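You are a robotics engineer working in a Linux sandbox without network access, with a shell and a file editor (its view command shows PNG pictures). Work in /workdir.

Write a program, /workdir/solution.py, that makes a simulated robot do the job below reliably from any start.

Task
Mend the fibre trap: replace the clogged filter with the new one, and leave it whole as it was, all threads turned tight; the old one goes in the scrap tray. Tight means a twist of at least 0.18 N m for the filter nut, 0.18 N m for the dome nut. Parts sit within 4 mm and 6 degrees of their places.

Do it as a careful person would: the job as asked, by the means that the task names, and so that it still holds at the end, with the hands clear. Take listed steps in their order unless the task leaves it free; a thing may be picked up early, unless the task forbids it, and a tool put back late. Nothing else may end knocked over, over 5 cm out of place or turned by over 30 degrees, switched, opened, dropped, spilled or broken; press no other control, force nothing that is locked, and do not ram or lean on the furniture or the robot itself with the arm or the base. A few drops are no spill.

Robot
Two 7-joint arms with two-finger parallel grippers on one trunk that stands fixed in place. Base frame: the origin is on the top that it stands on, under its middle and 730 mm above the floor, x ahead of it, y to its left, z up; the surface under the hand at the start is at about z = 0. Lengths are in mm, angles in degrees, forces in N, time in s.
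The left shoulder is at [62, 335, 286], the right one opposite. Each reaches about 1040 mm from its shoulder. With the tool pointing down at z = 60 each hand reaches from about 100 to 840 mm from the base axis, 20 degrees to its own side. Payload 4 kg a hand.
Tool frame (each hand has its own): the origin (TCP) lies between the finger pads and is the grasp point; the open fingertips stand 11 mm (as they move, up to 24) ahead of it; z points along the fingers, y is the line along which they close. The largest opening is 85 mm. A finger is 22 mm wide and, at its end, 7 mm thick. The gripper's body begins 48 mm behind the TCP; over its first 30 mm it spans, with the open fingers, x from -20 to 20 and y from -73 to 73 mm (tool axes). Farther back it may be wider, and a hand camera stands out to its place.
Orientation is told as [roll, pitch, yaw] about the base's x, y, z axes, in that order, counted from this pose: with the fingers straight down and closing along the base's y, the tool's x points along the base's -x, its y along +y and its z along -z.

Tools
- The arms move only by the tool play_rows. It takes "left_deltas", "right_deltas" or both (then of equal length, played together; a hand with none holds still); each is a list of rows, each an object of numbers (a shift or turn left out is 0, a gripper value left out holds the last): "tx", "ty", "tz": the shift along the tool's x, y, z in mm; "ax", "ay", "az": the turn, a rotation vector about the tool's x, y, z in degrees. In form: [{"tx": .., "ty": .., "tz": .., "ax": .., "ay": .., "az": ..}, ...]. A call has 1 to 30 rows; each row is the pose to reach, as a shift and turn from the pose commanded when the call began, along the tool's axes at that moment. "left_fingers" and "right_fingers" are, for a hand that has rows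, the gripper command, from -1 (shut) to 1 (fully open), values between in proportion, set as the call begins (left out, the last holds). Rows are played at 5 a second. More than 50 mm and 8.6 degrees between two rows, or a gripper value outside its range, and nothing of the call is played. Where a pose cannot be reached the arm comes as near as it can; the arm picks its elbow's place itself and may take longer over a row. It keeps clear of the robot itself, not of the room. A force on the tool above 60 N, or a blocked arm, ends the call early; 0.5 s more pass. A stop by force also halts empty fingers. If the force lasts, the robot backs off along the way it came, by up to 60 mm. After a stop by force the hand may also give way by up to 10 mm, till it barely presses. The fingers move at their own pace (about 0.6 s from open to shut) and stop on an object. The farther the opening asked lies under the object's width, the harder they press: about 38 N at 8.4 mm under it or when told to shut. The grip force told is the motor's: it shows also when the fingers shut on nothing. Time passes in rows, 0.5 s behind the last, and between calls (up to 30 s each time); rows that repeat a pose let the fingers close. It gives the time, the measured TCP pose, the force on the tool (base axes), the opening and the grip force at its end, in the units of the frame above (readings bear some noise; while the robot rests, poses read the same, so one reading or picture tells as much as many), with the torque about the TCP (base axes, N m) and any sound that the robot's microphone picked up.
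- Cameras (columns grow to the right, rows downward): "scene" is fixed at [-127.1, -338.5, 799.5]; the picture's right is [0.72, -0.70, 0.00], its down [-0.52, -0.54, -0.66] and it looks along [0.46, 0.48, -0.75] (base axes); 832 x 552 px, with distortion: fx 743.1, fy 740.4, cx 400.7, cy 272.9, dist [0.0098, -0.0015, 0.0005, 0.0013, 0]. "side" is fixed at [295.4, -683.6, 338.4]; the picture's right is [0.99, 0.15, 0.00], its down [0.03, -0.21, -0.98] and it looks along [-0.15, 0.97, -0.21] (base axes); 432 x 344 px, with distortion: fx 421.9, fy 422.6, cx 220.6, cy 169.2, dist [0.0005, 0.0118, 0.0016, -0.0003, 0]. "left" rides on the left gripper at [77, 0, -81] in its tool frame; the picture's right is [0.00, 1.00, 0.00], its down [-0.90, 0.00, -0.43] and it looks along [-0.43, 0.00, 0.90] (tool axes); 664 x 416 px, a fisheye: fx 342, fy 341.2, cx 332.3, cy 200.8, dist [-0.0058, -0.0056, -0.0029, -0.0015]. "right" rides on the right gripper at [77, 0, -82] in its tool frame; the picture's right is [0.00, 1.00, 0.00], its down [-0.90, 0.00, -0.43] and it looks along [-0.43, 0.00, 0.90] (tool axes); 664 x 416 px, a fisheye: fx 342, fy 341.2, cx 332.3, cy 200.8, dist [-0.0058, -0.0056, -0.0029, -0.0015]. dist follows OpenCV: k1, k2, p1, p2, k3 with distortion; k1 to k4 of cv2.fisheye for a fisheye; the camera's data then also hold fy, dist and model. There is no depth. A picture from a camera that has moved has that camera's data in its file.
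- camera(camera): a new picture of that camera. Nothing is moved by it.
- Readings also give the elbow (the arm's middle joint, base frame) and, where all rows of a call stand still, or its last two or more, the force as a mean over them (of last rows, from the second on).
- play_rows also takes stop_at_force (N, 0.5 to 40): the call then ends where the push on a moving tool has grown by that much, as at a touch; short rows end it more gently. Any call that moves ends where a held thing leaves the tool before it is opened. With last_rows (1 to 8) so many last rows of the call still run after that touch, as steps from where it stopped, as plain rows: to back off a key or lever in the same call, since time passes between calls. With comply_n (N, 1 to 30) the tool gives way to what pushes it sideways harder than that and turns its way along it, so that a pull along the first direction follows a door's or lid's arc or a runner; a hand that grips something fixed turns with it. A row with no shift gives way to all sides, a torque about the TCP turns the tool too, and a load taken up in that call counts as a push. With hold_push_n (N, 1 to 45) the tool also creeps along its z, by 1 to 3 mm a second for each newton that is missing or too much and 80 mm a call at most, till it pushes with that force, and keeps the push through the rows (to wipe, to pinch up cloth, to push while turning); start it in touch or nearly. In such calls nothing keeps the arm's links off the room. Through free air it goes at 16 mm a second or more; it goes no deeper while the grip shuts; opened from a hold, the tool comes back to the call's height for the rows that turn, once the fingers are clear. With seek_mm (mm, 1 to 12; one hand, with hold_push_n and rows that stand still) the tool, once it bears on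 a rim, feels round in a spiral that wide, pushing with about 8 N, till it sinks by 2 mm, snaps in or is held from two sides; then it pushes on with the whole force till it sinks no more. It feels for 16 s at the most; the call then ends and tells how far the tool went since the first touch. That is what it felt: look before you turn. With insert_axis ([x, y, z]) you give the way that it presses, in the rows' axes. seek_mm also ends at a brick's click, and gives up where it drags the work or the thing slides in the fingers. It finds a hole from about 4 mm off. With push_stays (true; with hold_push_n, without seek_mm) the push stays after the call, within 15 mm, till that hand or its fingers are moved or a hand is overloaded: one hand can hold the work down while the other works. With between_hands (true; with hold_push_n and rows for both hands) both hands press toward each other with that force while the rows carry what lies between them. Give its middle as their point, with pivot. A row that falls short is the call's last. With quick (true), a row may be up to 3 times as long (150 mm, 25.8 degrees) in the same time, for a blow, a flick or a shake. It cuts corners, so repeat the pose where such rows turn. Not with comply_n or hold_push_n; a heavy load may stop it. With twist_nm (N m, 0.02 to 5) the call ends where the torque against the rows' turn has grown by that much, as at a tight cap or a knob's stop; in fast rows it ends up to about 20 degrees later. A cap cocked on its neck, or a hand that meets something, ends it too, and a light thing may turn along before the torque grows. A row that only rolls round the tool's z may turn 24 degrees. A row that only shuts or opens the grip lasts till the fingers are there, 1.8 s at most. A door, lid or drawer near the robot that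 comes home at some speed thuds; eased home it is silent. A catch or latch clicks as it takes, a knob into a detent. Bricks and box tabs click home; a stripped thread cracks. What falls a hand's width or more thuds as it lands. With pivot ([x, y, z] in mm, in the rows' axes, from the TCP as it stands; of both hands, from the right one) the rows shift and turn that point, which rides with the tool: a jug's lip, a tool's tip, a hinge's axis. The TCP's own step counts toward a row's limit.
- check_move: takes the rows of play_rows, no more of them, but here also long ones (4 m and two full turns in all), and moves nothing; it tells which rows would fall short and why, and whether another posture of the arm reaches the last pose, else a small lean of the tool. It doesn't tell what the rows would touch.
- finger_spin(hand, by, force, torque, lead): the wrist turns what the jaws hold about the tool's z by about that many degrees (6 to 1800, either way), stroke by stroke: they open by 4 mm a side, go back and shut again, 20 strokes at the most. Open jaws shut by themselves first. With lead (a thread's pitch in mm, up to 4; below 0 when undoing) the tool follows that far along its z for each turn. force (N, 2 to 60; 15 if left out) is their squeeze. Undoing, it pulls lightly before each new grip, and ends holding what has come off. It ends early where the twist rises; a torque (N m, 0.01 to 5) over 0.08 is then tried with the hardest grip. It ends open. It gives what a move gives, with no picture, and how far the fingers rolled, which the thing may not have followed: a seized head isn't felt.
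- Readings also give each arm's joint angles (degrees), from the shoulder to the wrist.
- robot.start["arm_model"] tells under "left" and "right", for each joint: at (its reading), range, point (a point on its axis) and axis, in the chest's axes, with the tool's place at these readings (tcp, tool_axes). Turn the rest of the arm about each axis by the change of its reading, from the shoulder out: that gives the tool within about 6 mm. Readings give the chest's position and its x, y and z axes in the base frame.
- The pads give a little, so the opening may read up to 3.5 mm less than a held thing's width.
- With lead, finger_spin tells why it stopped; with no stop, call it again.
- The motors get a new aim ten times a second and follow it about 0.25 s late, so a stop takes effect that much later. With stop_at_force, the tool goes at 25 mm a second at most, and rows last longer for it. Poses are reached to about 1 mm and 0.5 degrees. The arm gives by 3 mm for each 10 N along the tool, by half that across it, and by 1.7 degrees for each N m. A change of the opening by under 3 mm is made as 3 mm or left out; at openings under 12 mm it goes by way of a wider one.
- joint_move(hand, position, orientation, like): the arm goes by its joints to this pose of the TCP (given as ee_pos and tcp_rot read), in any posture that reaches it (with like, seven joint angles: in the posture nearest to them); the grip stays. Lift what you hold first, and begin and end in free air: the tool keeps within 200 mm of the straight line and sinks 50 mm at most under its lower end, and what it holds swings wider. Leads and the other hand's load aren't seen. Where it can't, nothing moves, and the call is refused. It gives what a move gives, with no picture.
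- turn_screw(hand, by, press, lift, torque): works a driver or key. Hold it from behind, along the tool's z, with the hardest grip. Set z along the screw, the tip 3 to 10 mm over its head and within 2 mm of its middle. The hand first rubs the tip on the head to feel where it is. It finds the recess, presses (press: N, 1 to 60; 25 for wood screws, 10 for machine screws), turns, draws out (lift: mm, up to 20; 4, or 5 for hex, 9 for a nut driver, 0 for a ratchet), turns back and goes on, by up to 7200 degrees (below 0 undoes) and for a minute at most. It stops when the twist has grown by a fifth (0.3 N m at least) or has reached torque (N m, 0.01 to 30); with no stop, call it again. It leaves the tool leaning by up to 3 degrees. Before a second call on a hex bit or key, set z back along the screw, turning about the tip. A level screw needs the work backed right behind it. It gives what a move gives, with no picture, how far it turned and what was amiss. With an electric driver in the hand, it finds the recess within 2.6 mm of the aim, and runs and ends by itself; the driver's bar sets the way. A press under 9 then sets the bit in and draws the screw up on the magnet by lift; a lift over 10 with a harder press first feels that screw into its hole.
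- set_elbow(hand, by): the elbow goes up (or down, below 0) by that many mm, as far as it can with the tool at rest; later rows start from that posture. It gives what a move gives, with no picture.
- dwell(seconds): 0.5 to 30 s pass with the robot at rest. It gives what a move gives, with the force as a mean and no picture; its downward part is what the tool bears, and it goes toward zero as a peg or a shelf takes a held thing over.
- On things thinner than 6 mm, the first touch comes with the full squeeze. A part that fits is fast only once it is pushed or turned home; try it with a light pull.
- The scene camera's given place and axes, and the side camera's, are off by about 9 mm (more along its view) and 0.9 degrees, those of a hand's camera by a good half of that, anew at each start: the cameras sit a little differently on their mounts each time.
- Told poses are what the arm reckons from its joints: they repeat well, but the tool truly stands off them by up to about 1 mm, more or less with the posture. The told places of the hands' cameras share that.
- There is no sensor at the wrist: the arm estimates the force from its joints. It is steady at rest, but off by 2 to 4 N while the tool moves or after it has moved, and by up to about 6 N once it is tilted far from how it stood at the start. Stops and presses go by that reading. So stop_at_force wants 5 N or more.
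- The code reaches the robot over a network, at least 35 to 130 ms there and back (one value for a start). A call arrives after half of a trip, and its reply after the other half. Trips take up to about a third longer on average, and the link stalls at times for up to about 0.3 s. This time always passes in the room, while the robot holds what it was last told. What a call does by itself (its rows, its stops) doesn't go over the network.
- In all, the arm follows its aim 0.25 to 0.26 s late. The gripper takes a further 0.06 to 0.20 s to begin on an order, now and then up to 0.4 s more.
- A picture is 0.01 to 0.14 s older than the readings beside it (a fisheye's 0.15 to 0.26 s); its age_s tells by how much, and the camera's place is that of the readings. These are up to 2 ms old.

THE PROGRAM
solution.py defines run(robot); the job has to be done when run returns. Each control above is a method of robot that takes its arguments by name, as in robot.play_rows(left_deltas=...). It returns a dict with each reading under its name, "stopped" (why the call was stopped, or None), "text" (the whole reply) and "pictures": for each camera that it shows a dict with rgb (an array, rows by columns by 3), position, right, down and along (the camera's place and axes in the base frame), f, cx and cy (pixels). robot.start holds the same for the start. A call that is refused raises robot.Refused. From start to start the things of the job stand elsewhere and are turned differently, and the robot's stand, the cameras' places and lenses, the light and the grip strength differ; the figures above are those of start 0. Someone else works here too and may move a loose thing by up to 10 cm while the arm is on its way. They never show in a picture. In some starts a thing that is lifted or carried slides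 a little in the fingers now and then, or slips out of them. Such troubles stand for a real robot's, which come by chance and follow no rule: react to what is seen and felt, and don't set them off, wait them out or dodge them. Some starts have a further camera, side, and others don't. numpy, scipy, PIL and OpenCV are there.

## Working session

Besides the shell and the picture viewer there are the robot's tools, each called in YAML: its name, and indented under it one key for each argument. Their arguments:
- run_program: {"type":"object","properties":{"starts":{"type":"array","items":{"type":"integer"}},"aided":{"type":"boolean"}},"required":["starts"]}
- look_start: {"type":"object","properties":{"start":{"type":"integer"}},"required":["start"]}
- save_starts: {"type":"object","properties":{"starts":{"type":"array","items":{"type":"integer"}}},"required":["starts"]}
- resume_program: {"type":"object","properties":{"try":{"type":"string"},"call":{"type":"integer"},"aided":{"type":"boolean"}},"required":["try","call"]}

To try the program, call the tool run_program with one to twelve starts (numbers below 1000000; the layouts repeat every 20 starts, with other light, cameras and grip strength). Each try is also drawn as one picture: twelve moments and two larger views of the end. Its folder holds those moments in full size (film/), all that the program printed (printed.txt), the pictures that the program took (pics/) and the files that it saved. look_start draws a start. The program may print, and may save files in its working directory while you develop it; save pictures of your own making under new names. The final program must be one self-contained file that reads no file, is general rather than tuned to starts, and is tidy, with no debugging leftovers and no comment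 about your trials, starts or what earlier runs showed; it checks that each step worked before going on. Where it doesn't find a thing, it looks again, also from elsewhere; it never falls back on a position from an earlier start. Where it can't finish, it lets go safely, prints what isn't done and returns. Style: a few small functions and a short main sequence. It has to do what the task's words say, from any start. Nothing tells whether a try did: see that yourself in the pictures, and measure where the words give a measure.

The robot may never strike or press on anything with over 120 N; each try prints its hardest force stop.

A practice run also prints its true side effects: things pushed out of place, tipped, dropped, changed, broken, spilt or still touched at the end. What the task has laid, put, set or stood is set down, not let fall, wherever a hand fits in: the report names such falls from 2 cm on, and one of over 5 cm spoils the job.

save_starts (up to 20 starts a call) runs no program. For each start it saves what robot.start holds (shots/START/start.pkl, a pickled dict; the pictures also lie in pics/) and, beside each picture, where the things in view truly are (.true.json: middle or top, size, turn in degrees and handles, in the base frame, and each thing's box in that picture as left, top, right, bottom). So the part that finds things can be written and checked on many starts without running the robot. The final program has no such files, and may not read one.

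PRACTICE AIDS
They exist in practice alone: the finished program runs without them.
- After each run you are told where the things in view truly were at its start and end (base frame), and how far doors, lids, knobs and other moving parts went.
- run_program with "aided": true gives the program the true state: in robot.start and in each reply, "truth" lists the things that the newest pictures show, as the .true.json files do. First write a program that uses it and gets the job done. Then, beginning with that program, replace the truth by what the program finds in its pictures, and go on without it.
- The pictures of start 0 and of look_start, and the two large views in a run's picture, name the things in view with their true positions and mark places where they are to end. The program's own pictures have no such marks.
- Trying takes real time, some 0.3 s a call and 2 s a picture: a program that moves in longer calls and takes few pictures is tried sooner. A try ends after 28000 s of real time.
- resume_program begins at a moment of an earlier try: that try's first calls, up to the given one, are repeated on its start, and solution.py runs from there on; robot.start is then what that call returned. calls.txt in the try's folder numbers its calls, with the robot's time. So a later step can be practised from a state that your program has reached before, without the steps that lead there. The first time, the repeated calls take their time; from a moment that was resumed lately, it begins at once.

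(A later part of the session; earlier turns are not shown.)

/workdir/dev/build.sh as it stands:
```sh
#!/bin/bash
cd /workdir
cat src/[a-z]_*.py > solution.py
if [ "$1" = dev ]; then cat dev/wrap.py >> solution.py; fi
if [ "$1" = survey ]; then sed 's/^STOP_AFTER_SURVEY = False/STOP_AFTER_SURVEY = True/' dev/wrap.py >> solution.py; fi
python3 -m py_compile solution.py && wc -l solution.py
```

```bash
cd /workdir && cat src/a_see.py; cat dev/wrap.py
```

```text
"""Replace the filter of the fibre trap. Lengths are in mm, angles in degrees, in the base frame."""
import math
from dataclasses import dataclass, replace
from itertools import combinations, product

import cv2
import numpy as np
from numpy.linalg import norm
from scipy.optimize import least_squares
from scipy.spatial.transform import Rotation

UP = np.array([0.0, 0.0, 1.0])


class Trouble(Exception):
    """A step has not worked."""


def require(condition, complaint):
    if not condition:
        raise Trouble(complaint)


def along(angle):
    return np.array([math.cos(math.radians(angle)), math.sin(math.radians(angle)), 0.0])


def bearing(vector):
    return np.degrees(np.arctan2(vector[..., 1], vector[..., 0]))


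def apart(a, b):
    return norm((a - b)[..., :2], axis=-1)


def wrap(angle, period=360):
    return (angle + period / 2) % period - period / 2


def spin(angle):
    return Rotation.from_euler("z", angle, degrees=True).as_matrix()


def at_height(point, z):
    return np.array([point[0], point[1], z], float)


# ------------------------------------------------------------------ the parts

def circle(radius, z, x=0.0, foot=False):
    """Edge points as rows of x, y, z, normal and a flag for edges seen only from their own side."""
    normals = [along(a) for a in np.linspace(0, 360, int(24 + 3 * radius), endpoint=False)]
    return np.array([[*(radius * n + [x, 0, z]), *n, foot] for n in normals])


def both_ends(edges):
    return np.vstack([edges, np.multiply(edges, [-1, -1, 1, -1, -1, 1, 1])])


def dome_outline():
    ear = [[x, 12 * s, z, 0, s, 0, z == 0] for x in range(60, 100, 2) for s in (-1, 1) for z in (0, 6)]
    ear += [[101, y, 6, 1, 0, 0, False] for y in range(-10, 11, 2)]
    return np.vstack([both_ends([*ear, *circle(3.9, 6, STUD)]), circle(17, 111), circle(56, 0, foot=True)])


def tray_outline():
    return both_ends([[x, 55, 30, 0, 1, 0, False] for x in range(-50, 51, 2)]
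                     + [[65, y, 30, 1, 0, 0, False] for y in range(-40, 41, 2)])


PAINTS = {
    "black": lambda r, g, b: (g < 0.55) & (r < 1.3 * g + 0.03) & (b < 1.5 * g + 0.03),
    "yellow": lambda r, g, b: (b < 0.55 * g) & (r < 1.6 * g),
    "blue": lambda r, g, b: b > 1.7 * r,
    "red": lambda r, g, b: (r > 1.35 * g) & (g < 1.3 * b + 0.03) & (r > 0.15),
    "pale": lambda r, g, b: (g > 0.3) & (abs(r - g) < 0.15 * g) & (abs(b - g) < 0.2 * g),
    "dull": lambda r, g, b: (g < 0.8) & (r < 1.5 * g) & (b < 1.3 * g),
}


@dataclass(frozen=True, eq=False)
class Kind:
    """What a part is like. A part's place is the middle of its underside."""
    outline: np.ndarray     # its edges
    paint: tuple            # colour of the top face, and the two radii between which it shows
    radius: float
    height: float
    seat: float = 0.0       # height of its place in the whole trap
    entry: float = 0.0      # height of its place where it meets what guides it there
    hold: float = 0.0       # height of the grasp point over its place
    width: float = 0.0      # between the pads
    squeeze: float = 0.0    # opening asked to hold it
    thread: float = 0.0     # length of thread that a nut runs down


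STUD = 88.0                 # from the rod to each stud
PITCH = 1.0
FILTER_OUTLINE = np.vstack([circle(22, 68), circle(12, 68)])
DOME_NUT = Kind(np.vstack([circle(12.1, 14), circle(3.35, 14), circle(12.6, 0, foot=True)]), ("black", 5, 10),
                radius=13, height=14, seat=56, entry=70, hold=28, width=25, thread=6)
FILTER_NUT = Kind(np.vstack([circle(13.1, 14), circle(3.35, 14), circle(13.6, 0, foot=True)]), ("yellow", 5, 11),
                  radius=14, height=14, seat=98, entry=112, hold=28, width=27, thread=6)
LID = Kind(np.vstack([circle(29, 3), circle(12, 13), circle(3.5, 13)]), ("dull", 5, 10),
           radius=29, height=13, seat=85, entry=112, hold=29.5, width=24)
SLEEVE = Kind(np.vstack([circle(28.5, 69), circle(7.5, 69)]), ("blue", 10, 25),
              radius=28.5, height=69, seat=16, entry=82, hold=56, width=57, squeeze=54)
OLD_FILTER = Kind(FILTER_OUTLINE, ("dull", 14, 20), radius=22, height=68, seat=14, entry=30, hold=61, width=44)
NEW_FILTER = replace(OLD_FILTER, paint=("pale", 14, 20))
DOME = Kind(dome_outline(), (), radius=56, height=111, seat=50, entry=70, hold=108, width=34)
NECK = Kind(circle(17, 111), (), radius=17, height=111, seat=50)
HEM = Kind(np.array([edge for edge in circle(28.5, 0) if edge[0] < -18]), (), radius=28.5, height=0)    # of the sleeve
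TRAY = Kind(tray_outline(), ("red", 25, 45), radius=80, height=30)
MARKS = (DOME_NUT, DOME_NUT, NECK)      # what shows where the trap's two studs and its rod stand


# ------------------------------------------------------------------ seeing

class View:
    """A hand camera's picture, in colours relative to the table's, and where it was taken."""

    def __init__(self, picture, mount):
        self.lens = picture
        u, _, vt = np.linalg.svd(np.array([picture[k] for k in ("right", "down", "along")], float))
        self.told_eye, self.told_axes = np.array(picture["position"], float), u @ vt
        self.correct(mount)
        rgb = cv2.GaussianBlur(picture["rgb"].astype(np.float32), (0, 0), 0.7)
        colours = rgb[::4, ::4].reshape(-1, 3)
        light = colours.sum(1)
        self.image = rgb / np.median(colours[light >= np.percentile(light, 60)], axis=0)

    def correct(self, mount):
        """Allow for the camera's shift and turn on its mount."""
        self.eye = self.told_eye + mount[:3] @ self.told_axes
        self.axes = Rotation.from_rotvec(mount[3:], degrees=True).as_matrix() @ self.told_axes

    def ray(self, point):
        return self.axes @ (point - self.eye)

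    def sample(self, points):
        """The colours seen at a grid of points; black outside the picture."""
        x, y, z = np.moveaxis((points - self.eye) @ self.axes.T, -1, 0)
        off = np.hypot(x, y) + 1e-9
        angle = np.arctan2(off, z)
        scale = angle * np.polyval([*self.lens["dist"][3::-1], 1], np.minimum(angle, 1.3) ** 2) / off
        u = self.lens["f"] * x * scale + self.lens["cx"]
        v = self.lens["fy"] * y * scale + self.lens["cy"]
        return cv2.remap(self.image, u.astype(np.float32), v.astype(np.float32), cv2.INTER_CUBIC).clip(0)

    def plan(self, centre, half):
        """The level plane round a point as seen from straight above, at a pixel to the mm."""
        return self.sample(centre + grid(half))


@dataclass
class Sighting:
    place: np.ndarray
    yaw: float
    quality: float          # share of the outline that lies on edges, times the share of right colour


def grid(half):
    x, y = np.meshgrid(*2 * [np.arange(-half, half + 1.0)])
    return np.dstack([x, y, 0 * x])


def slopes(plan):
    light = np.log(plan + 0.15)
    return [cv2.Sobel(light, cv2.CV_32F, *order, scale=1 / 8) for order in ((1, 0), (0, 1))]


def painted(plan, paint):
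    return PAINTS[paint](*np.moveaxis(plan, -1, 0))


def turned(outline, yaw):
    return outline[:, :3] @ spin(yaw).T, outline[:, 3:6] @ spin(yaw).T


def match(view, kind, place, reach, yaws=(0.0,)):
    """For each yaw, a map round a place of how well the edges and the colour there agree with such a part."""
    size = int(apart(kind.outline[:, :3], UP).max() + 2)
    half = reach + size
    score = np.zeros((len(yaws), 2 * half + 1, 2 * half + 1), np.float32)
    for z in np.unique(kind.outline[:, 2]):
        gx, gy = slopes(view.plan(place + z * UP, half))
        energy = (gx * gx + gy * gy).sum(2) + 0.03 ** 2
        edges = (gx * gx - gy * gy).sum(2) / energy, (2 * gx * gy).sum(2) / energy
        for layer, yaw in zip(score, yaws):
            points, normals = turned(kind.outline[kind.outline[:, 2] == z], yaw)
            (x, y, _), (nx, ny, _) = (points + size).round().astype(int).T, normals.T
            for seen, wanted in zip(edges, (nx * nx - ny * ny, 2 * nx * ny)):
                kernel = np.zeros((2 * size + 1, 2 * size + 1))
                np.add.at(kernel, (y, x), wanted / len(kind.outline))
                layer += cv2.filter2D(seen, -1, kernel)
    if kind.paint:
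        paint, inner, outer = kind.paint
        ring = abs(norm(grid(outer), axis=2) - (inner + outer) / 2) <= (outer - inner) / 2
        face = painted(view.plan(place + kind.height * UP, half), paint)
        score *= cv2.filter2D(face.astype(np.float32), -1, ring / ring.sum())
    return score[:, size:-size, size:-size]


def fit(view, kind, place, yaw=0.0, z_slack=0.01):
    """Lay the part's outline on the edges near it: its place, its yaw and the share of edges met."""
    place, z = np.array(place, float), place[2]
    steps = np.arange(-16, 17) / 4
    for span in (2.5, 2.0, 1.5, 1.2, 1.2):
        points, normals = turned(kind.outline, yaw)
        sight = place + points - view.eye
        outward = (normals * sight).sum(1)
        seen = (kind.outline[:, 6] == 0) | (outward < 0)
        pixel = norm(sight, axis=1, keepdims=True) / view.lens["f"]
        profile = view.sample((place + points)[:, None] + (pixel * steps)[..., None] * normals[:, None])
        edge = 4 * norm(np.gradient(profile, axis=1), axis=2)
        crest = (edge[:, 1:-1] >= edge[:, :-2]) & (edge[:, 1:-1] > edge[:, 2:])
        k = 1 + (crest * edge[:, 1:-1] * np.exp(-0.5 * (steps[1:-1] / span) ** 2)).argmax(1)
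        a, b, c = (edge[np.arange(len(k)), k + d] for d in (-1, 0, 1))
        found = steps[k] + np.clip((a - c) / np.minimum(a - 2 * b + c, -1e-9), -1, 1) / 8
        trust = seen * b ** 2 / (b ** 2 + (0.08 * (profile.mean((1, 2)) + 0.15)) ** 2)
        effect = np.c_[normals[:, :2], -outward / sight[:, 2],
                       np.radians(np.cross(points, normals)[:, 2])] / pixel
        prior, shift = np.array([1e-3, 1e-3, z_slack ** -2, 1e-3]), np.zeros(4)
        for _ in range(6):
            miss = found - effect @ shift
            weighted = effect.T * trust / (1 + (miss / (0.4 * span)) ** 2) ** 2
            shift = np.linalg.solve(weighted @ effect + np.diag(prior),
                                    weighted @ found + prior * [0, 0, z - place[2], 0])
        place, yaw = place + shift[:3], yaw + shift[3]
    return place, yaw, float((trust * (abs(miss) < 1)).sum() / seen.sum())


def sightings(view, kind, place, reach, yaws=(0.0,), count=1):
    """The likeliest such parts within reach of a place and at its height."""
    maps, places = match(view, kind, place, reach, yaws), place + grid(reach)
    score = np.where(apart(places, place) <= reach, maps.max(0), -1)
    for _ in range(count):
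        k = np.unravel_index(score.argmax(), score.shape)
        spot, yaw, share = fit(view, kind, places[k], yaws[maps[:, k[0], k[1]].argmax()])
        yield Sighting(spot, yaw, math.sqrt(share * max(score[k], 0)))
        score[apart(places, places[k]) < 20] = -1


def sight(view, kind, place, reach, yaws=(0.0,)):
    return next(sightings(view, kind, place, reach, yaws))


def find_marks(view, near):
    """Two black nuts at the studs' distance with the dome's neck between them, the left one first."""
    best, marks = 0.3, None
    for a, b in combinations(sightings(view, DOME_NUT, at_height(near, DOME_NUT.seat), 300, count=8), 2):
        if abs(apart(a.place, b.place) - 2 * STUD) < 10:
            neck = sight(view, NECK, at_height((a.place + b.place) / 2, NECK.seat), 10)
            quality = min(a.quality, b.quality, neck.quality)
            if quality > best:
                best, marks = quality, np.array([*sorted((a.place, b.place), key=lambda p: -p[1]), neck.place])
    return marks


def calibrate(views, marks):
    """The camera's error on its mount and the marks' places, from pictures of them taken all round."""
    tops = np.outer([kind.height for kind in MARKS], UP)

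    def misfit(guess):
        spots = np.c_[guess[6:].reshape(-1, 2), marks[:, 2]] + tops
        for view in views:
            view.correct(guess[:6])
        return np.concatenate([guess[:3] * 0.06, guess[3:6] * 0.5, [apart(*spots[:2]) - 2 * STUD]]
                              + [view.ray(spots[k]) - ray * norm(spots[k] - view.eye) for view, k, ray in rays])

    guess = np.r_[np.zeros(6), marks[:, :2].ravel()]
    for reach in (18, 6, 3):
        rays = []
        for view, k in product(views, range(3)):
            seen = sight(view, MARKS[k], marks[k], reach)
            if seen.quality > 0.4:
                ray = view.ray(seen.place + tops[k])
                rays.append((view, k, ray / norm(ray)))
        guess = least_squares(misfit, guess, loss="cauchy", f_scale=0.5).x
        misses = norm(misfit(guess)[7:].reshape(-1, 3), axis=1)
        marks = np.c_[guess[6:].reshape(-1, 2), marks[:, 2]]
    require((misses < 1).sum() >= 1.5 * len(views), "the pictures of the trap do not agree")
    return guess[:6], marks


def bare_table(view, centre, half):
    """A mask round a point on the table of the wide areas that are seen to be bare."""
    plan = view.plan(centre, half)
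    gx, gy = slopes(cv2.GaussianBlur(plan, (0, 0), 1.0))
    room = distances((np.hypot(gx, gy).mean(2) < 0.025) & painted(plan, "pale"))
    areas = cv2.connectedComponents((room > 12).astype(np.uint8))[1]
    return distances(~np.isin(areas, areas[room > 55]), edge=True) <= 12


def distances(mask, edge=False):
    """How far each point of a mask lies inside it."""
    padded = np.pad(mask, 1, constant_values=edge).astype(np.uint8)
    return cv2.distanceTransform(padded, cv2.DIST_L2, 5)[1:-1, 1:-1]


# ================================================================== development wrapper
import sys, time, pickle, traceback
LOG = open('log.txt', 'w', buffering=1)
np.set_printoptions(precision=2, suppress=True, linewidth=200)
def log(*a): print(*a, file=LOG)
NAMES = {id(v): k for k, v in list(globals().items()) if isinstance(v, Kind)}
TRUE = dict(DOME_NUT='dome nut', FILTER_NUT='filter nut', LID='filter lid', SLEEVE='foam sleeve', OLD_FILTER='clogged filter', NEW_FILTER='new filter', DOME='trap dome', NECK='trap dome', HEM='foam sleeve', TRAY='scrap tray')
class Spy:
    def __init__(self, robot):
        self.r = robot; self.start = robot.start; self.Refused = robot.Refused; self.n = 0; self.seen = {}; self.truth = []; self.t = 0
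        self.things(robot.start)
    def things(self, rep):
        if rep.get('truth') is None: return
        self.truth = [t for t in rep['truth'] if 'centre' in t]
        for t in self.truth:
            key = (t['name'], tuple(t['centre']), t['yaw'] if 'nut' not in t['name'] else 0, t['tilt'])
            if key not in self.seen:
                self.seen[key] = 1
                log('      truth', t['name'], t['centre'], 'yaw', t['yaw'], 'tilt', t['tilt'], t['foot_top_z'])
    def __getattr__(self, name):
        f = getattr(self.r, name)
        def call(**kw):
            self.n += 1
            try: rep = f(**kw)
            except self.r.Refused as e:
                log('#%d %s REFUSED %s' % (self.n, name, e)); raise
            self.t = rep.get('t', self.t)
            h = kw.get('hand') or ('left' if 'left_deltas' in kw else 'right')
            if name == 'dwell': pass
            elif name == 'check_move': pass
            elif name == 'camera': log('#%d camera %s' % (self.n, kw['camera']))
            else:
                rows = kw.get(h+'_deltas')
                o = {k: (round(v, 2) if isinstance(v, float) else v) for k, v in kw.items() if not k.endswith('_deltas') and k not in ('hand', 'like', 'position', 'orientation')}
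                if h+'_fingers' in o: o['gap'] = round((kw[h+'_fingers']+1)*42.5, 1); del o[h+'_fingers']
                d = '' if not rows else '%dx' % len(rows) + str([round(rows[-1].get(k, 0), 1) for k in ('tx', 'ty', 'tz', 'az')])
                log('#%d t%s %s %s%s %s -> %s %s F%s Tz %s gap %s/%s j%s' % (self.n, rep.get('t'), h[0].upper(), '' if rows else name, d, o or '', rep.get(h+'_ee_pos'), rep.get(h+'_tcp_rot'), rep.get(h+'_force'), (rep.get(h+'_ft_torque') or [0]*3)[2], rep.get(h+'_finger_gap'), rep.get(h+'_grasp_force'), [int(rep[h+'_joint angles'][k]) for k in (2, 3, 6)] if h+'_joint angles' in rep else ''))
            if name != 'camera':
                for l in rep['text'].split('\n'):
                    if l.strip() and not (l.startswith(('left_', 'right_', 'chest', 't:')) or 'joints allow' in l or 'every row is in' in l): log('      |', l)
            self.things(rep)
            return rep
        return call
SPY = None
def brief(x):
    if isinstance(x, Part): return x.name
    if isinstance(x, Hand): return x.side
    if isinstance(x, (list, tuple)): return '[' + ' '.join(brief(v) for v in x[:(1 if len(x) > 4 else 4)]) + ']'
    if isinstance(x, (float, np.floating)): return '%.2f' % x
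    if isinstance(x, (np.ndarray, int, bool, str, np.bool_)): return str(x).replace('\n', '')
    return '.'
def traced(name, before=True):
    f = globals()[name]
    def g(*a, **k):
        if before: log('>>', name, *[brief(x) for x in a], '@%d' % SPY.n)
        t = time.process_time()
        try: r = f(*a, **k)
        except Trouble as e:
            log('!!', name, e, '@%d' % SPY.n); raise
        if r is not None or not before: log('<<', name, *([] if before else [brief(x) for x in a]), '=', brief(r), 'cpu %.1f' % (time.process_time()-t))
        return r
    g.__name__ = name
    globals()[name] = g
for n in ('survey', 'remove', 'scrap', 'refit', 'recover', 'approach', 'search', 'straddle', 'lift', 'set_down', 'insert', 'unscrew', 'tighten', 'free_lid'):
    if n in globals(): traced(n)
for n in ('go_to_best', 'calibrate', 'find_marks', 'watch', 'locate', 'draw_tight'):
    if n in globals(): traced(n, False)
def nearest_truth(kind, place):
    T = [t for t in SPY.truth if t['name'] == TRUE.get(NAMES.get(id(kind)))]
    if not T: return ''
    t = min(T, key=lambda t: apart(np.array(t['centre']), place))
    return 'err %s tyaw %s tilt %s' % (place - [*t['centre'][:2], t['foot_top_z'][0]], t['yaw'], t['tilt'])
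_sightings = sightings
def sightings(view, kind, place, reach, yaws=(0.0,), count=1):
    for s in _sightings(view, kind, place, reach, yaws, count):
        who = sys._getframe(1).f_code.co_name
        if who == 'sight': who = sys._getframe(2).f_code.co_name
        if who not in ('calibrate', 'find_marks', '<genexpr>') and (reach < 400 or s.quality > 0.55):
            log('   see', NAMES.get(id(kind)), who, 'r', reach, s.place, 'yaw %.1f q %.2f' % (s.yaw, s.quality), 'd', s.place - place, nearest_truth(kind, s.place))
        yield s
_check_load = check_load
def check_load(hand):
    look = hand.look; keep = []
    hand.look = lambda: keep.append(look()) or keep[0]
    try: _check_load(hand)
    finally: del hand.look
    p, y, q = fit(keep[0], hand.load.kind, hand.held, hand.yaw + hand.skew, 3.0)
    log('   load', hand.load.name, 'hang', hand.hang, 'skew %.2f' % wrap(hand.skew), 'share %.2f' % q, 'gap', hand.gap, nearest_truth(hand.load.kind, hand.held))
_survey = survey
def survey(bench):
    _survey(bench)
    pickle.dump(dict(centre=bench.centre, ears=bench.ears, open=bench.open_table.clip(0, 255).astype(np.uint8), tray=(bench.tray.place, bench.tray.yaw), new=bench.new_filter.place,
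                     mounts=[h.mount for h in bench.hands], marks=[h.marks for h in bench.hands]), open('survey.pkl', 'wb'))
    if STOP_AFTER_SURVEY: raise SystemError
survey.__name__ = 'survey'
STOP_AFTER_SURVEY = False
import zlib, base64
def parts_of(b): return [b.old_filter, b.new_filter, b.tray, *b.covers]
def dump_state(bench, step, part):
    st = dict(step=step.__name__, part=part[0].name if part else None, centre=bench.centre, ears=bench.ears, dome_room=bench.dome_room,
              open=None if bench.open_table is None else bench.open_table.clip(-12, 240).round().astype(np.int16),
              hand=bench.hand and bench.hand.side, parts=[(p.loose, p.place, p.yaw) for p in parts_of(bench)],
              hands=[(h.mount, h.marks, h.aim, h.aim_axes) for h in bench.hands])
    open('state_%d.z' % (SPY.n + BASE), 'wb').write(zlib.compress(pickle.dumps(st)))
STATE, BASE = None, 0
_attempt = attempt
def attempt(bench, step, *part):
    global STATE
    if STATE and step.__name__ in ('recover', 'leave'): STATE = None
    if STATE:
        if step.__name__ == 'survey':
            bench.centre, bench.ears, bench.dome_room, bench.open_table = STATE['centre'], STATE['ears'], STATE['dome_room'], STATE['open'].astype(float)
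            for p, v in zip(parts_of(bench), STATE['parts']): p.loose, p.place, p.yaw = v
            for h, v in zip(bench.hands, STATE['hands']):
                h.mount, h.marks = v[:2]
                if len(v) > 2: h.aim, h.aim_axes = v[2:]
                if h.side == STATE['hand']: bench.hand = h
            return True
        if (step.__name__, part[0].name) != (STATE['step'], STATE['part']): return True
        STATE = None
    log('== STEP', step.__name__, *[p.name for p in part], '@%d' % (SPY.n + BASE))
    dump_state(bench, step, part)
    return _attempt(bench, step, *part)
_run = run
def run(robot):
    global SPY
    if STATE: robot.start = robot.dwell(seconds=0.5)
    SPY = Spy(robot)
    try: _run(SPY)
    except SystemError: pass
    except Exception:
        log(traceback.format_exc()); print(traceback.format_exc()[-500:])
    print('calls', SPY.n, 't', SPY.t, 'cpu %.0f' % time.process_time())
```

```bash
cd /workdir && dev/build.sh dev
```

```text
1164 solution.py
```

run_program:
  starts: [81,84,85,88,90,93,94,95,96,97,98,99]

```text
start 81: the program ran to its end; ended at 1938 s after 1025 calls; force stops 0; side effects: none; picture: runs/045_start81/film.png
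truly, at the start (base frame, mm): new filter middle [223.0, -208.0, 34.0], turned -86.0 degrees; foam sleeve middle [237.0, -20.0, 51.0], turned -90.0 degrees; filter lid middle [237.0, -20.0, 92.0], turned -90.0 degrees; trap dome middle [237.0, -20.0, 106.0], turned -90.0 degrees; filter nut middle [237.0, -20.0, 105.0], turned -90.0 degrees; dome nut middle [237.0, 68.0, 63.0], turned -90.0 degrees; dome nut middle [237.0, -108.0, 63.0], turned -90.0 degrees; scrap tray top [364.0, 250.0, 4.0], turned -75.0 degrees; fibre trap leaflet middle [484.0, -125.0, 133.0], turned -96.0 degrees; scrap tray middle [364.0, 250.0, 15.0], turned -75.0 degrees; clamp bar middle [247.0, -377.0, 21.0], turned 0.0 degrees; clamp bar middle [247.0, -425.0, 21.0], turned 0.0 degrees; strip holder middle [247.0, -443.0, 9.0], turned -90.0 degrees; heating strip middle [247.0, -470.0, 19.0], turned 0.0 degrees
truly, at the end (base frame, mm): new filter middle [237.0, -21.0, 48.0], turned 141.0 degrees; foam sleeve middle [250.0, -4.0, 102.0], turned -94.0 degrees; filter lid middle [150.0, -195.0, 7.0], turned -1.0 degrees; trap dome middle [150.0, 181.0, 56.0], turned -120.0 degrees; filter nut middle [289.0, -230.0, 7.0], turned -142.0 degrees; dome nut middle [310.0, 140.0, 7.0], turned -37.0 degrees; dome nut middle [98.0, -150.0, 7.0], turned 50.0 degrees; clogged filter middle [373.0, 251.0, 38.0], turned -19.0 degrees; scrap tray top [364.0, 250.0, 4.0], turned -75.0 degrees
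refit: the new filter is not where it should be
refit: it slipped out of the fingers
refit: it slipped out of the fingers
refit: it slipped out of the fingers
refit: the sleeve is not to be seen
refit: the sleeve is not to be seen
refit: the sleeve is not to be seen
refit: the sleeve is not to be seen
refit: the sleeve is not to be seen
Not done: refit the sleeve, refit the lid, refit the filter nut, refit the dome, refit the right dome nut, refit the left dome nut
calls 1025 t 1938.1 cpu 76

start 84: the program ran to its end; ended at 2442 s after 1194 calls; force stops 0; side effects: none; picture: runs/045_start84/film.png
truly, at the start (base frame, mm): new filter middle [97.0, -179.0, 34.0], turned -102.0 degrees; foam sleeve middle [237.0, -20.0, 51.0], turned -90.0 degrees; filter lid middle [237.0, -20.0, 92.0], turned -90.0 degrees; trap dome middle [237.0, -20.0, 106.0], turned -90.0 degrees; filter nut middle [237.0, -20.0, 105.0], turned -90.0 degrees; dome nut middle [237.0, 68.0, 63.0], turned -90.0 degrees; dome nut middle [237.0, -108.0, 63.0], turned -90.0 degrees; scrap tray top [265.0, 233.0, 4.0], turned -92.0 degrees; fibre trap leaflet middle [481.0, -76.0, 133.0], turned -98.0 degrees; scrap tray middle [265.0, 233.0, 15.0], turned -92.0 degrees; clamp bar middle [247.0, -377.0, 21.0], turned 0.0 degrees; clamp bar middle [247.0, -425.0, 21.0], turned 0.0 degrees; heating strip middle [247.0, -470.0, 19.0], turned 0.0 degrees; strip holder middle [247.0, -443.0, 9.0], turned -90.0 degrees; insulating bar middle [247.0, -512.0, 25.0], turned 0.0 degrees
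truly, at the end (base frame, mm): new filter middle [237.0, -21.0, 48.0], turned 123.0 degrees; foam sleeve middle [237.0, -21.0, 51.0], turned -93.0 degrees; filter lid middle [237.0, -20.0, 91.0], turned -97.0 degrees; trap dome middle [237.0, -21.0, 106.0], turned -90.0 degrees; filter nut middle [237.0, -20.0, 105.0], turned 136.0 degrees; dome nut middle [237.0, 68.0, 63.0], turned -27.0 degrees; dome nut middle [237.0, -108.0, 63.0], turned -26.0 degrees; clogged filter middle [266.0, 233.0, 38.0], turned -120.0 degrees; scrap tray top [265.0, 233.0, 4.0], turned -92.0 degrees
The trap is mended.
calls 1194 t 2441.9 cpu 67

start 85: the program ran to its end; ended at 2612 s after 1248 calls; force stops 0; side effects: none; picture: runs/045_start85/film.png
truly, at the start (base frame, mm): new filter middle [198.0, -135.0, 34.0], turned -175.0 degrees; foam sleeve middle [237.0, 30.0, 51.0], turned -90.0 degrees; filter lid middle [237.0, 30.0, 92.0], turned -90.0 degrees; trap dome middle [237.0, 30.0, 106.0], turned -90.0 degrees; filter nut middle [237.0, 30.0, 105.0], turned -90.0 degrees; dome nut middle [237.0, 118.0, 63.0], turned -90.0 degrees; dome nut middle [237.0, -58.0, 63.0], turned -90.0 degrees; scrap tray top [343.0, 339.0, 4.0], turned -86.0 degrees; fibre trap leaflet middle [479.0, 2.0, 133.0], turned -88.0 degrees; scrap tray middle [343.0, 339.0, 15.0], turned -86.0 degrees; clamp bar middle [247.0, -327.0, 21.0], turned 0.0 degrees; clamp bar middle [247.0, -375.0, 21.0], turned 0.0 degrees; strip holder middle [247.0, -393.0, 9.0], turned -90.0 degrees
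truly, at the end (base frame, mm): new filter middle [237.0, 30.0, 48.0], turned 79.0 degrees; foam sleeve middle [237.0, 31.0, 51.0], turned -86.0 degrees; filter lid middle [236.0, 30.0, 91.0], turned -91.0 degrees; trap dome middle [237.0, 30.0, 106.0], turned -90.0 degrees; filter nut middle [237.0, 30.0, 105.0], turned -121.0 degrees; dome nut middle [237.0, 118.0, 63.0], turned -34.0 degrees; dome nut middle [237.0, -58.0, 63.0], turned -26.0 degrees; clogged filter middle [357.0, 343.0, 38.0], turned 0.0 degrees; scrap tray top [343.0, 339.0, 4.0], turned -86.0 degrees
refit: it slipped out of the fingers
The trap is mended.
calls 1248 t 2611.7 cpu 69

start 88: the program ran to its end; ended at 1793 s after 943 calls; force stops 0; side effects: none; picture: runs/045_start88/film.png
truly, at the start (base frame, mm): new filter middle [74.0, -227.0, 34.0], turned -127.0 degrees; foam sleeve middle [287.0, -70.0, 51.0], turned -90.0 degrees; filter lid middle [287.0, -70.0, 92.0], turned -90.0 degrees; trap dome middle [287.0, -70.0, 106.0], turned -90.0 degrees; filter nut middle [287.0, -70.0, 105.0], turned -90.0 degrees; dome nut middle [287.0, 18.0, 63.0], turned -90.0 degrees; dome nut middle [287.0, -158.0, 63.0], turned -90.0 degrees; scrap tray top [296.0, 233.0, 4.0], turned -86.0 degrees; fibre trap leaflet middle [551.0, -107.0, 133.0], turned -92.0 degrees; clamp bar middle [297.0, -427.0, 21.0], turned 0.0 degrees; clamp bar middle [297.0, -475.0, 21.0], turned 0.0 degrees; strip holder middle [297.0, -493.0, 9.0], turned -90.0 degrees; heating strip middle [297.0, -520.0, 19.0], turned 0.0 degrees; insulating bar middle [297.0, -562.0, 25.0], turned 0.0 degrees; scrap tray middle [296.0, 233.0, 15.0], turned -86.0 degrees
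truly, at the end (base frame, mm): new filter middle [287.0, -71.0, 48.0], turned 100.0 degrees; foam sleeve middle [287.0, -70.0, 51.0], turned -90.0 degrees; filter lid middle [269.0, -320.0, 7.0], turned -92.0 degrees; trap dome middle [148.0, 131.0, 56.0], turned -90.0 degrees; filter nut middle [241.0, -250.0, 7.0], turned -144.0 degrees; dome nut middle [348.0, 111.0, 7.0], turned -6.0 degrees; dome nut middle [130.0, -139.0, 7.0], turned -71.0 degrees; clogged filter middle [296.0, 233.0, 38.0], turned -121.0 degrees; scrap tray top [296.0, 233.0, 4.0], turned -86.0 degrees
refit: the lid does not stay where it is
refit: the lid is not where it should be
refit: the lid is out of reach
refit: the lid is out of reach
refit: the lid is out of reach
refit: the lid is out of reach
refit: the lid is out of reach
refit: the lid is out of reach
Not done: refit the lid, refit the filter nut, refit the dome, refit the right dome nut, refit the left dome nut
calls 943 t 1793.3 cpu 57

start 90: the program ran to its end; ended at 2672 s after 1294 calls; force stops 0; side effects: none; picture: runs/045_start90/film.png
truly, at the start (base frame, mm): new filter middle [260.0, -243.0, 34.0], turned 106.0 degrees; foam sleeve middle [237.0, -70.0, 51.0], turned -90.0 degrees; filter lid middle [237.0, -70.0, 92.0], turned -90.0 degrees; trap dome middle [237.0, -70.0, 106.0], turned -90.0 degrees; filter nut middle [237.0, -70.0, 105.0], turned -90.0 degrees; dome nut middle [237.0, 18.0, 63.0], turned -90.0 degrees; dome nut middle [237.0, -158.0, 63.0], turned -90.0 degrees; scrap tray top [412.0, 206.0, 4.0], turned -117.0 degrees; fibre trap leaflet middle [456.0, -146.0, 133.0], turned -99.0 degrees; clamp bar middle [247.0, -427.0, 21.0], turned 0.0 degrees;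 clamp bar middle [247.0, -475.0, 21.0], turned 0.0 degrees; scrap tray middle [412.0, 206.0, 15.0], turned -117.0 degrees; strip holder middle [247.0, -493.0, 9.0], turned -90.0 degrees; heating strip middle [247.0, -520.0, 19.0], turned 0.0 degrees; insulating bar middle [247.0, -562.0, 25.0], turned 0.0 degrees
truly, at the end (base frame, mm): new filter middle [236.0, -70.0, 48.0], turned 107.0 degrees; foam sleeve middle [236.0, -69.0, 51.0], turned -92.0 degrees; filter lid middle [237.0, -70.0, 91.0], turned -91.0 degrees; trap dome middle [237.0, -70.0, 106.0], turned -90.0 degrees; filter nut middle [237.0, -70.0, 105.0], turned 124.0 degrees; dome nut middle [237.0, -158.0, 63.0], turned -44.0 degrees
refit: it slipped out of the fingers
refit: it slipped out of the fingers
The trap is mended.
calls 1294 t 2671.6 cpu 88

start 93: the program ran to its end; ended at 1978 s after 1037 calls; force stops 0; side effects: none; picture: runs/045_start93/film.png
truly, at the start (base frame, mm): new filter middle [92.0, 63.0, 34.0], turned 32.0 degrees; foam sleeve middle [237.0, 30.0, 51.0], turned -90.0 degrees; filter lid middle [237.0, 30.0, 92.0], turned -90.0 degrees; trap dome middle [237.0, 30.0, 106.0], turned -90.0 degrees; filter nut middle [237.0, 30.0, 105.0], turned -90.0 degrees; dome nut middle [237.0, 118.0, 63.0], turned -90.0 degrees; dome nut middle [237.0, -58.0, 63.0], turned -90.0 degrees; scrap tray top [251.0, 265.0, 4.0], turned 50.0 degrees; fibre trap leaflet middle [490.0, -47.0, 133.0], turned -81.0 degrees; scrap tray middle [251.0, 265.0, 15.0], turned 50.0 degrees
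truly, at the end (base frame, mm): foam sleeve middle [237.0, 32.0, 51.0], turned -84.0 degrees; filter lid middle [237.0, 30.0, 91.0], turned -85.0 degrees; trap dome middle [82.0, -177.0, 56.0], turned -31.0 degrees; filter nut middle [237.0, 30.0, 105.0], turned -120.0 degrees; dome nut middle [108.0, 159.0, 7.0], turned -53.0 degrees; dome nut middle [311.0, -151.0, 7.0], turned 7.0 degrees; clogged filter middle [252.0, 261.0, 38.0], turned -99.0 degrees
refit: it slipped out of the fingers
refit: it slipped out of the fingers
refit: it slipped out of the fingers
refit: it slipped out of the fingers
refit: the dome is out of reach
refit: the dome is out of reach
refit: the dome is out of reach
refit: the dome is out of reach
refit: the dome is out of reach
refit: the dome is out of reach
refit: the dome is out of reach
refit: the dome is out of reach
Not done: refit the dome, refit the right dome nut, refit the left dome nut
calls 1037 t 1978.0 cpu 53

start 94: the program ran to its end; ended at 2519 s after 1250 calls; force stops 0; side effects: none; picture: runs/045_start94/film.png
truly, at the start (base frame, mm): new filter middle [162.0, -261.0, 34.0], turned -92.0 degrees; foam sleeve middle [237.0, 30.0, 51.0], turned -90.0 degrees; filter lid middle [237.0, 30.0, 92.0], turned -90.0 degrees; trap dome middle [237.0, 30.0, 106.0], turned -90.0 degrees; filter nut middle [237.0, 30.0, 105.0], turned -90.0 degrees; dome nut middle [237.0, 118.0, 63.0], turned -90.0 degrees; dome nut middle [237.0, -58.0, 63.0], turned -90.0 degrees; scrap tray top [324.0, 294.0, 4.0], turned -69.0 degrees; fibre trap leaflet middle [493.0, -34.0, 133.0], turned -91.0 degrees; clamp bar middle [247.0, -327.0, 21.0], turned 0.0 degrees; scrap tray middle [324.0, 294.0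, 15.0], turned -69.0 degrees; clamp bar middle [247.0, -375.0, 21.0], turned 0.0 degrees; strip holder middle [247.0, -393.0, 9.0], turned -90.0 degrees; heating strip middle [247.0, -420.0, 19.0], turned 0.0 degrees
truly, at the end (base frame, mm): new filter middle [237.0, 30.0, 48.0], turned -31.0 degrees; foam sleeve middle [237.0, 29.0, 51.0], turned -84.0 degrees; filter lid middle [236.0, 30.0, 91.0], turned -89.0 degrees; trap dome middle [236.0, 30.0, 106.0], turned -90.0 degrees; filter nut middle [237.0, 30.0, 105.0], turned -114.0 degrees; dome nut middle [237.0, 118.0, 63.0], turned -34.0 degrees; dome nut middle [237.0, -58.0, 63.0], turned -64.0 degrees; clogged filter middle [342.0, 295.0, 38.0], turned 0.0 degrees; scrap tray top [324.0, 294.0, 4.0], turned -69.0 degrees
remove: it slipped out of the fingers
The trap is mended.
calls 1250 t 2518.6 cpu 67

start 95: the program ran to its end; ended at 2579 s after 1271 calls; force stops 0; side effects: none; picture: runs/045_start95/film.png
truly, at the start (base frame, mm): new filter middle [186.0, -209.0, 34.0], turned -8.0 degrees; foam sleeve middle [237.0, 30.0, 51.0], turned -90.0 degrees; filter lid middle [237.0, 30.0, 92.0], turned -90.0 degrees; trap dome middle [237.0, 30.0, 106.0], turned -90.0 degrees; filter nut middle [237.0, 30.0, 105.0], turned -90.0 degrees; dome nut middle [237.0, 118.0, 63.0], turned -90.0 degrees; dome nut middle [237.0, -58.0, 63.0], turned -90.0 degrees; scrap tray top [295.0, 316.0, 4.0], turned -117.0 degrees; fibre trap leaflet middle [503.0, 76.0, 133.0], turned -91.0 degrees; scrap tray middle [295.0, 316.0, 15.0], turned -117.0 degrees; clamp bar middle [247.0, -327.0, 21.0], turned 0.0 degrees; clamp bar middle [247.0, -375.0, 21.0], turned 0.0 degrees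; strip holder middle [247.0, -393.0, 9.0], turned -90.0 degrees; heating strip middle [247.0, -420.0, 19.0], turned 0.0 degrees
truly, at the end (base frame, mm): new filter middle [237.0, 29.0, 48.0], turned 98.0 degrees; foam sleeve middle [237.0, 30.0, 51.0], turned -105.0 degrees; filter lid middle [238.0, 30.0, 91.0], turned -90.0 degrees; trap dome middle [237.0, 30.0, 106.0], turned -90.0 degrees; filter nut middle [237.0, 30.0, 105.0], turned 143.0 degrees; dome nut middle [237.0, 118.0, 63.0], turned -35.0 degrees; dome nut middle [237.0, -58.0, 63.0], turned -21.0 degrees; clogged filter middle [283.0, 296.0, 38.0], turned -90.0 degrees; scrap tray top [295.0, 316.0, 4.0], turned -117.0 degrees
The trap is mended.
calls 1271 t 2578.3 cpu 68

start 96: the program ran to its end; ended at 2643 s after 1296 calls; force stops 0; side effects: none; picture: runs/045_start96/film.png
truly, at the start (base frame, mm): new filter middle [360.0, -219.0, 34.0], turned -46.0 degrees; foam sleeve middle [337.0, -20.0, 51.0], turned -90.0 degrees; filter lid middle [337.0, -20.0, 92.0], turned -90.0 degrees; trap dome middle [337.0, -20.0, 106.0], turned -90.0 degrees; filter nut middle [337.0, -20.0, 105.0], turned -90.0 degrees; dome nut middle [337.0, 68.0, 63.0], turned -90.0 degrees; dome nut middle [337.0, -108.0, 63.0], turned -90.0 degrees; scrap tray top [313.0, 293.0, 4.0], turned -118.0 degrees; fibre trap leaflet middle [610.0, -53.0, 133.0], turned -92.0 degrees; scrap tray middle [313.0, 293.0, 15.0], turned -118.0 degrees; clamp bar middle [347.0, -377.0, 21.0], turned 0.0 degrees; clamp bar middle [347.0, -425.0, 21.0], turned 0.0 degrees; strip holder middle [347.0, -443.0, 9.0], turned -90.0 degrees; heating strip middle [347.0, -470.0, 19.0], turned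 0.0 degrees; insulating bar middle [347.0, -512.0, 25.0], turned 0.0 degrees
truly, at the end (base frame, mm): new filter middle [337.0, -20.0, 48.0], turned -5.0 degrees; foam sleeve middle [338.0, -21.0, 51.0], turned -89.0 degrees; filter lid middle [338.0, -19.0, 91.0], turned -98.0 degrees; trap dome middle [337.0, -19.0, 106.0], turned -90.0 degrees; filter nut middle [337.0, -20.0, 105.0], turned 130.0 degrees; dome nut middle [337.0, 68.0, 63.0], turned -15.0 degrees; dome nut middle [337.0, -108.0, 63.0], turned -26.0 degrees; clogged filter middle [304.0, 274.0, 38.0], turned -121.0 degrees; scrap tray top [313.0, 293.0, 4.0], turned -118.0 degrees
refit: it slipped out of the fingers
The trap is mended.
calls 1296 t 2642.6 cpu 77

start 97: the program ran to its end; ended at 2590 s after 1254 calls; force stops 0; side effects: none; picture: runs/045_start97/film.png
truly, at the start (base frame, mm): new filter middle [158.0, -144.0, 34.0], turned -40.0 degrees; foam sleeve middle [287.0, 30.0, 51.0], turned -90.0 degrees; filter lid middle [287.0, 30.0, 92.0], turned -90.0 degrees; trap dome middle [287.0, 30.0, 106.0], turned -90.0 degrees; filter nut middle [287.0, 30.0, 105.0], turned -90.0 degrees; dome nut middle [287.0, 118.0, 63.0], turned -90.0 degrees; dome nut middle [287.0, -58.0, 63.0], turned -90.0 degrees; scrap tray top [291.0, 297.0, 4.0], turned -90.0 degrees; fibre trap leaflet middle [568.0, -54.0, 133.0], turned -87.0 degrees; scrap tray middle [291.0, 297.0, 15.0], turned -90.0 degrees; clamp bar middle [297.0, -327.0, 21.0], turned 0.0 degrees; clamp bar middle [297.0, -375.0, 21.0], turned 0.0 degrees; strip holder middle [297.0, -393.0, 9.0], turned -90.0 degrees
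truly, at the end (base frame, mm): new filter middle [287.0, 29.0, 48.0], turned -100.0 degrees; foam sleeve middle [287.0, 30.0, 51.0], turned -75.0 degrees; filter lid middle [287.0, 31.0, 91.0], turned -86.0 degrees; trap dome middle [287.0, 31.0, 106.0], turned -90.0 degrees; filter nut middle [287.0, 30.0, 105.0], turned 105.0 degrees; dome nut middle [287.0, 118.0, 63.0], turned -137.0 degrees; dome nut middle [287.0, -58.0, 63.0], turned -53.0 degrees; clogged filter middle [285.0, 282.0, 38.0], turned -111.0 degrees; scrap tray top [291.0, 297.0, 4.0], turned -90.0 degrees
The trap is mended.
calls 1254 t 2589.5 cpu 76

start 98: the program ran to its end; ended at 2481 s after 1225 calls; force stops 0; side effects: none; picture: runs/045_start98/film.png
truly, at the start (base frame, mm): new filter middle [225.0, -219.0, 34.0], turned 78.0 degrees; foam sleeve middle [287.0, 30.0, 51.0], turned -90.0 degrees; filter lid middle [287.0, 30.0, 92.0], turned -90.0 degrees; trap dome middle [287.0, 30.0, 106.0], turned -90.0 degrees; filter nut middle [287.0, 30.0, 105.0], turned -90.0 degrees; dome nut middle [287.0, 118.0, 63.0], turned -90.0 degrees; dome nut middle [287.0, -58.0, 63.0], turned -90.0 degrees; scrap tray top [245.0, 242.0, 4.0], turned -54.0 degrees; fibre trap leaflet middle [552.0, 35.0, 133.0], turned -90.0 degrees; clamp bar middle [297.0, -327.0, 21.0], turned 0.0 degrees; clamp bar middle [297.0, -375.0, 21.0], turned 0.0 degrees; scrap tray middle [245.0, 242.0, 15.0], turned -54.0 degrees; strip holder middle [297.0, -393.0, 9.0], turned -90.0 degrees; heating strip middle [297.0, -420.0, 19.0], turned 0.0 degrees
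truly, at the end (base frame, mm): new filter middle [287.0, 30.0, 48.0], turned -14.0 degrees; foam sleeve middle [287.0, 29.0, 51.0], turned -15.0 degrees; filter lid middle [287.0, 30.0, 91.0], turned -81.0 degrees; trap dome middle [288.0, 29.0, 106.0], turned -90.0 degrees; filter nut middle [287.0, 30.0, 105.0], turned -139.0 degrees; dome nut middle [287.0, 118.0, 63.0], turned -47.0 degrees; dome nut middle [287.0, -58.0, 63.0], turned -26.0 degrees; clogged filter middle [246.0, 241.0, 38.0], turned -105.0 degrees; scrap tray top [245.0, 242.0, 4.0], turned -54.0 degrees
The trap is mended.
calls 1225 t 2481.0 cpu 66

start 99: the program ran to its end; ended at 2511 s after 1248 calls; force stops 0; side effects: none; picture: runs/045_start99/film.png
truly, at the start (base frame, mm): new filter middle [376.0, -86.0, 34.0], turned -176.0 degrees; foam sleeve middle [337.0, 80.0, 51.0], turned -90.0 degrees; filter lid middle [337.0, 80.0, 92.0], turned -90.0 degrees; trap dome middle [337.0, 80.0, 106.0], turned -90.0 degrees; filter nut middle [337.0, 80.0, 105.0], turned -90.0 degrees; dome nut middle [337.0, 168.0, 63.0], turned -90.0 degrees; dome nut middle [337.0, -8.0, 63.0], turned -90.0 degrees; scrap tray top [485.0, 361.0, 4.0], turned -101.0 degrees; scrap tray middle [485.0, 361.0, 15.0], turned -101.0 degrees; fibre trap leaflet middle [557.0, 23.0, 133.0], turned -98.0 degrees; clamp bar middle [347.0, -277.0, 21.0], turned 0.0 degrees; clamp bar middle [347.0, -325.0, 21.0], turned 0.0 degrees
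truly, at the end (base frame, mm): new filter middle [337.0, 81.0, 48.0], turned -179.0 degrees; foam sleeve middle [336.0, 80.0, 51.0], turned -90.0 degrees; filter lid middle [336.0, 80.0, 91.0], turned -92.0 degrees; trap dome middle [338.0, 81.0, 106.0], turned -90.0 degrees; filter nut middle [337.0, 80.0, 105.0], turned -114.0 degrees; dome nut middle [337.0, 168.0, 63.0], turned -33.0 degrees; dome nut middle [337.0, -8.0, 63.0], turned -21.0 degrees; clogged filter middle [486.0, 367.0, 38.0], turned 0.0 degrees; scrap tray top [485.0, 361.0, 4.0], turned -101.0 degrees
refit: the new filter is not where it should be
The trap is mended.
calls 1248 t 2511.1 cpu 72
```

```bash
cd /workdir && cat dev/lg.sh && ls runs/045_start81 | head -30 && grep -n '^!!\|== STEP' runs/045_start81/log.txt | head -60
```

```text
#!/bin/bash
# lg.sh RUN FROM-PATTERN [LINES] [WIDTH] [KEEP-TRUTH]: the log from a pattern on, with only the named truth
awk -v p="$2" 'index($0,p){f=1} f' /workdir/runs/$1/log.txt | awk -v k="${5:-@@}" '!/^ +truth/ || $0 ~ k' | grep -v " camera \|watch r\|<< watch\|locate r [14].*q 0\.[0-4]\|<< locate.*False" | sed 's/ j\[.*//; s/'"'"'//g; s/stop_at_force/saf/; s/\.0\([],}]\)/\1/g; s/, /,/g; s/ Tz [-0-9.]*//; s/the commanded pose.*//; s/^ *//; s/the force on the tool changed by as much as was asked/force/' | head -${3:-60} | cut -c1-${4:-170}
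calls.txt
film
film.png
log.txt
pics
printed.txt
solution.py
state_0.z
state_1019.z
state_1021.z
state_194.z
state_338.z
state_383.z
state_478.z
state_530.z
state_572.z
state_60.z
state_623.z
state_685.z
survey.pkl
1:== STEP survey @0
69:== STEP remove left dome nut @60
214:== STEP remove right dome nut @194
369:== STEP remove dome @338
427:== STEP remove filter nut @383
533:== STEP remove lid @478
597:== STEP remove sleeve @530
653:== STEP scrap clogged filter @572
733:== STEP refit new filter @623
762:!! straddle the new filter is not where it should be @638
763:!! refit the new filter is not where it should be @638
844:== STEP refit sleeve @685
891:!! refit it slipped out of the fingers @716
947:!! insert it slipped out of the fingers @753
948:!! refit it slipped out of the fingers @753
953:!! recover it slipped out of the fingers @755
1004:!! search the sleeve is not to be seen @799
1005:!! recover the sleeve is not to be seen @799
1078:!! search the sleeve is not to be seen @848
1079:!! approach the sleeve is not to be seen @848
1080:!! refit the sleeve is not to be seen @848
1153:!! search the sleeve is not to be seen @897
1154:!! approach the sleeve is not to be seen @897
1155:!! refit the sleeve is not to be seen @897
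1273:!! search the sleeve is not to be seen @968
1274:!! approach the sleeve is not to be seen @968
1275:!! refit the sleeve is not to be seen @968
1354:!! search the sleeve is not to be seen @1019
1355:!! approach the sleeve is not to be seen @1019
1356:!! refit the sleeve is not to be seen @1019
1357:== STEP recover @1019
1361:== STEP leave @1021
```

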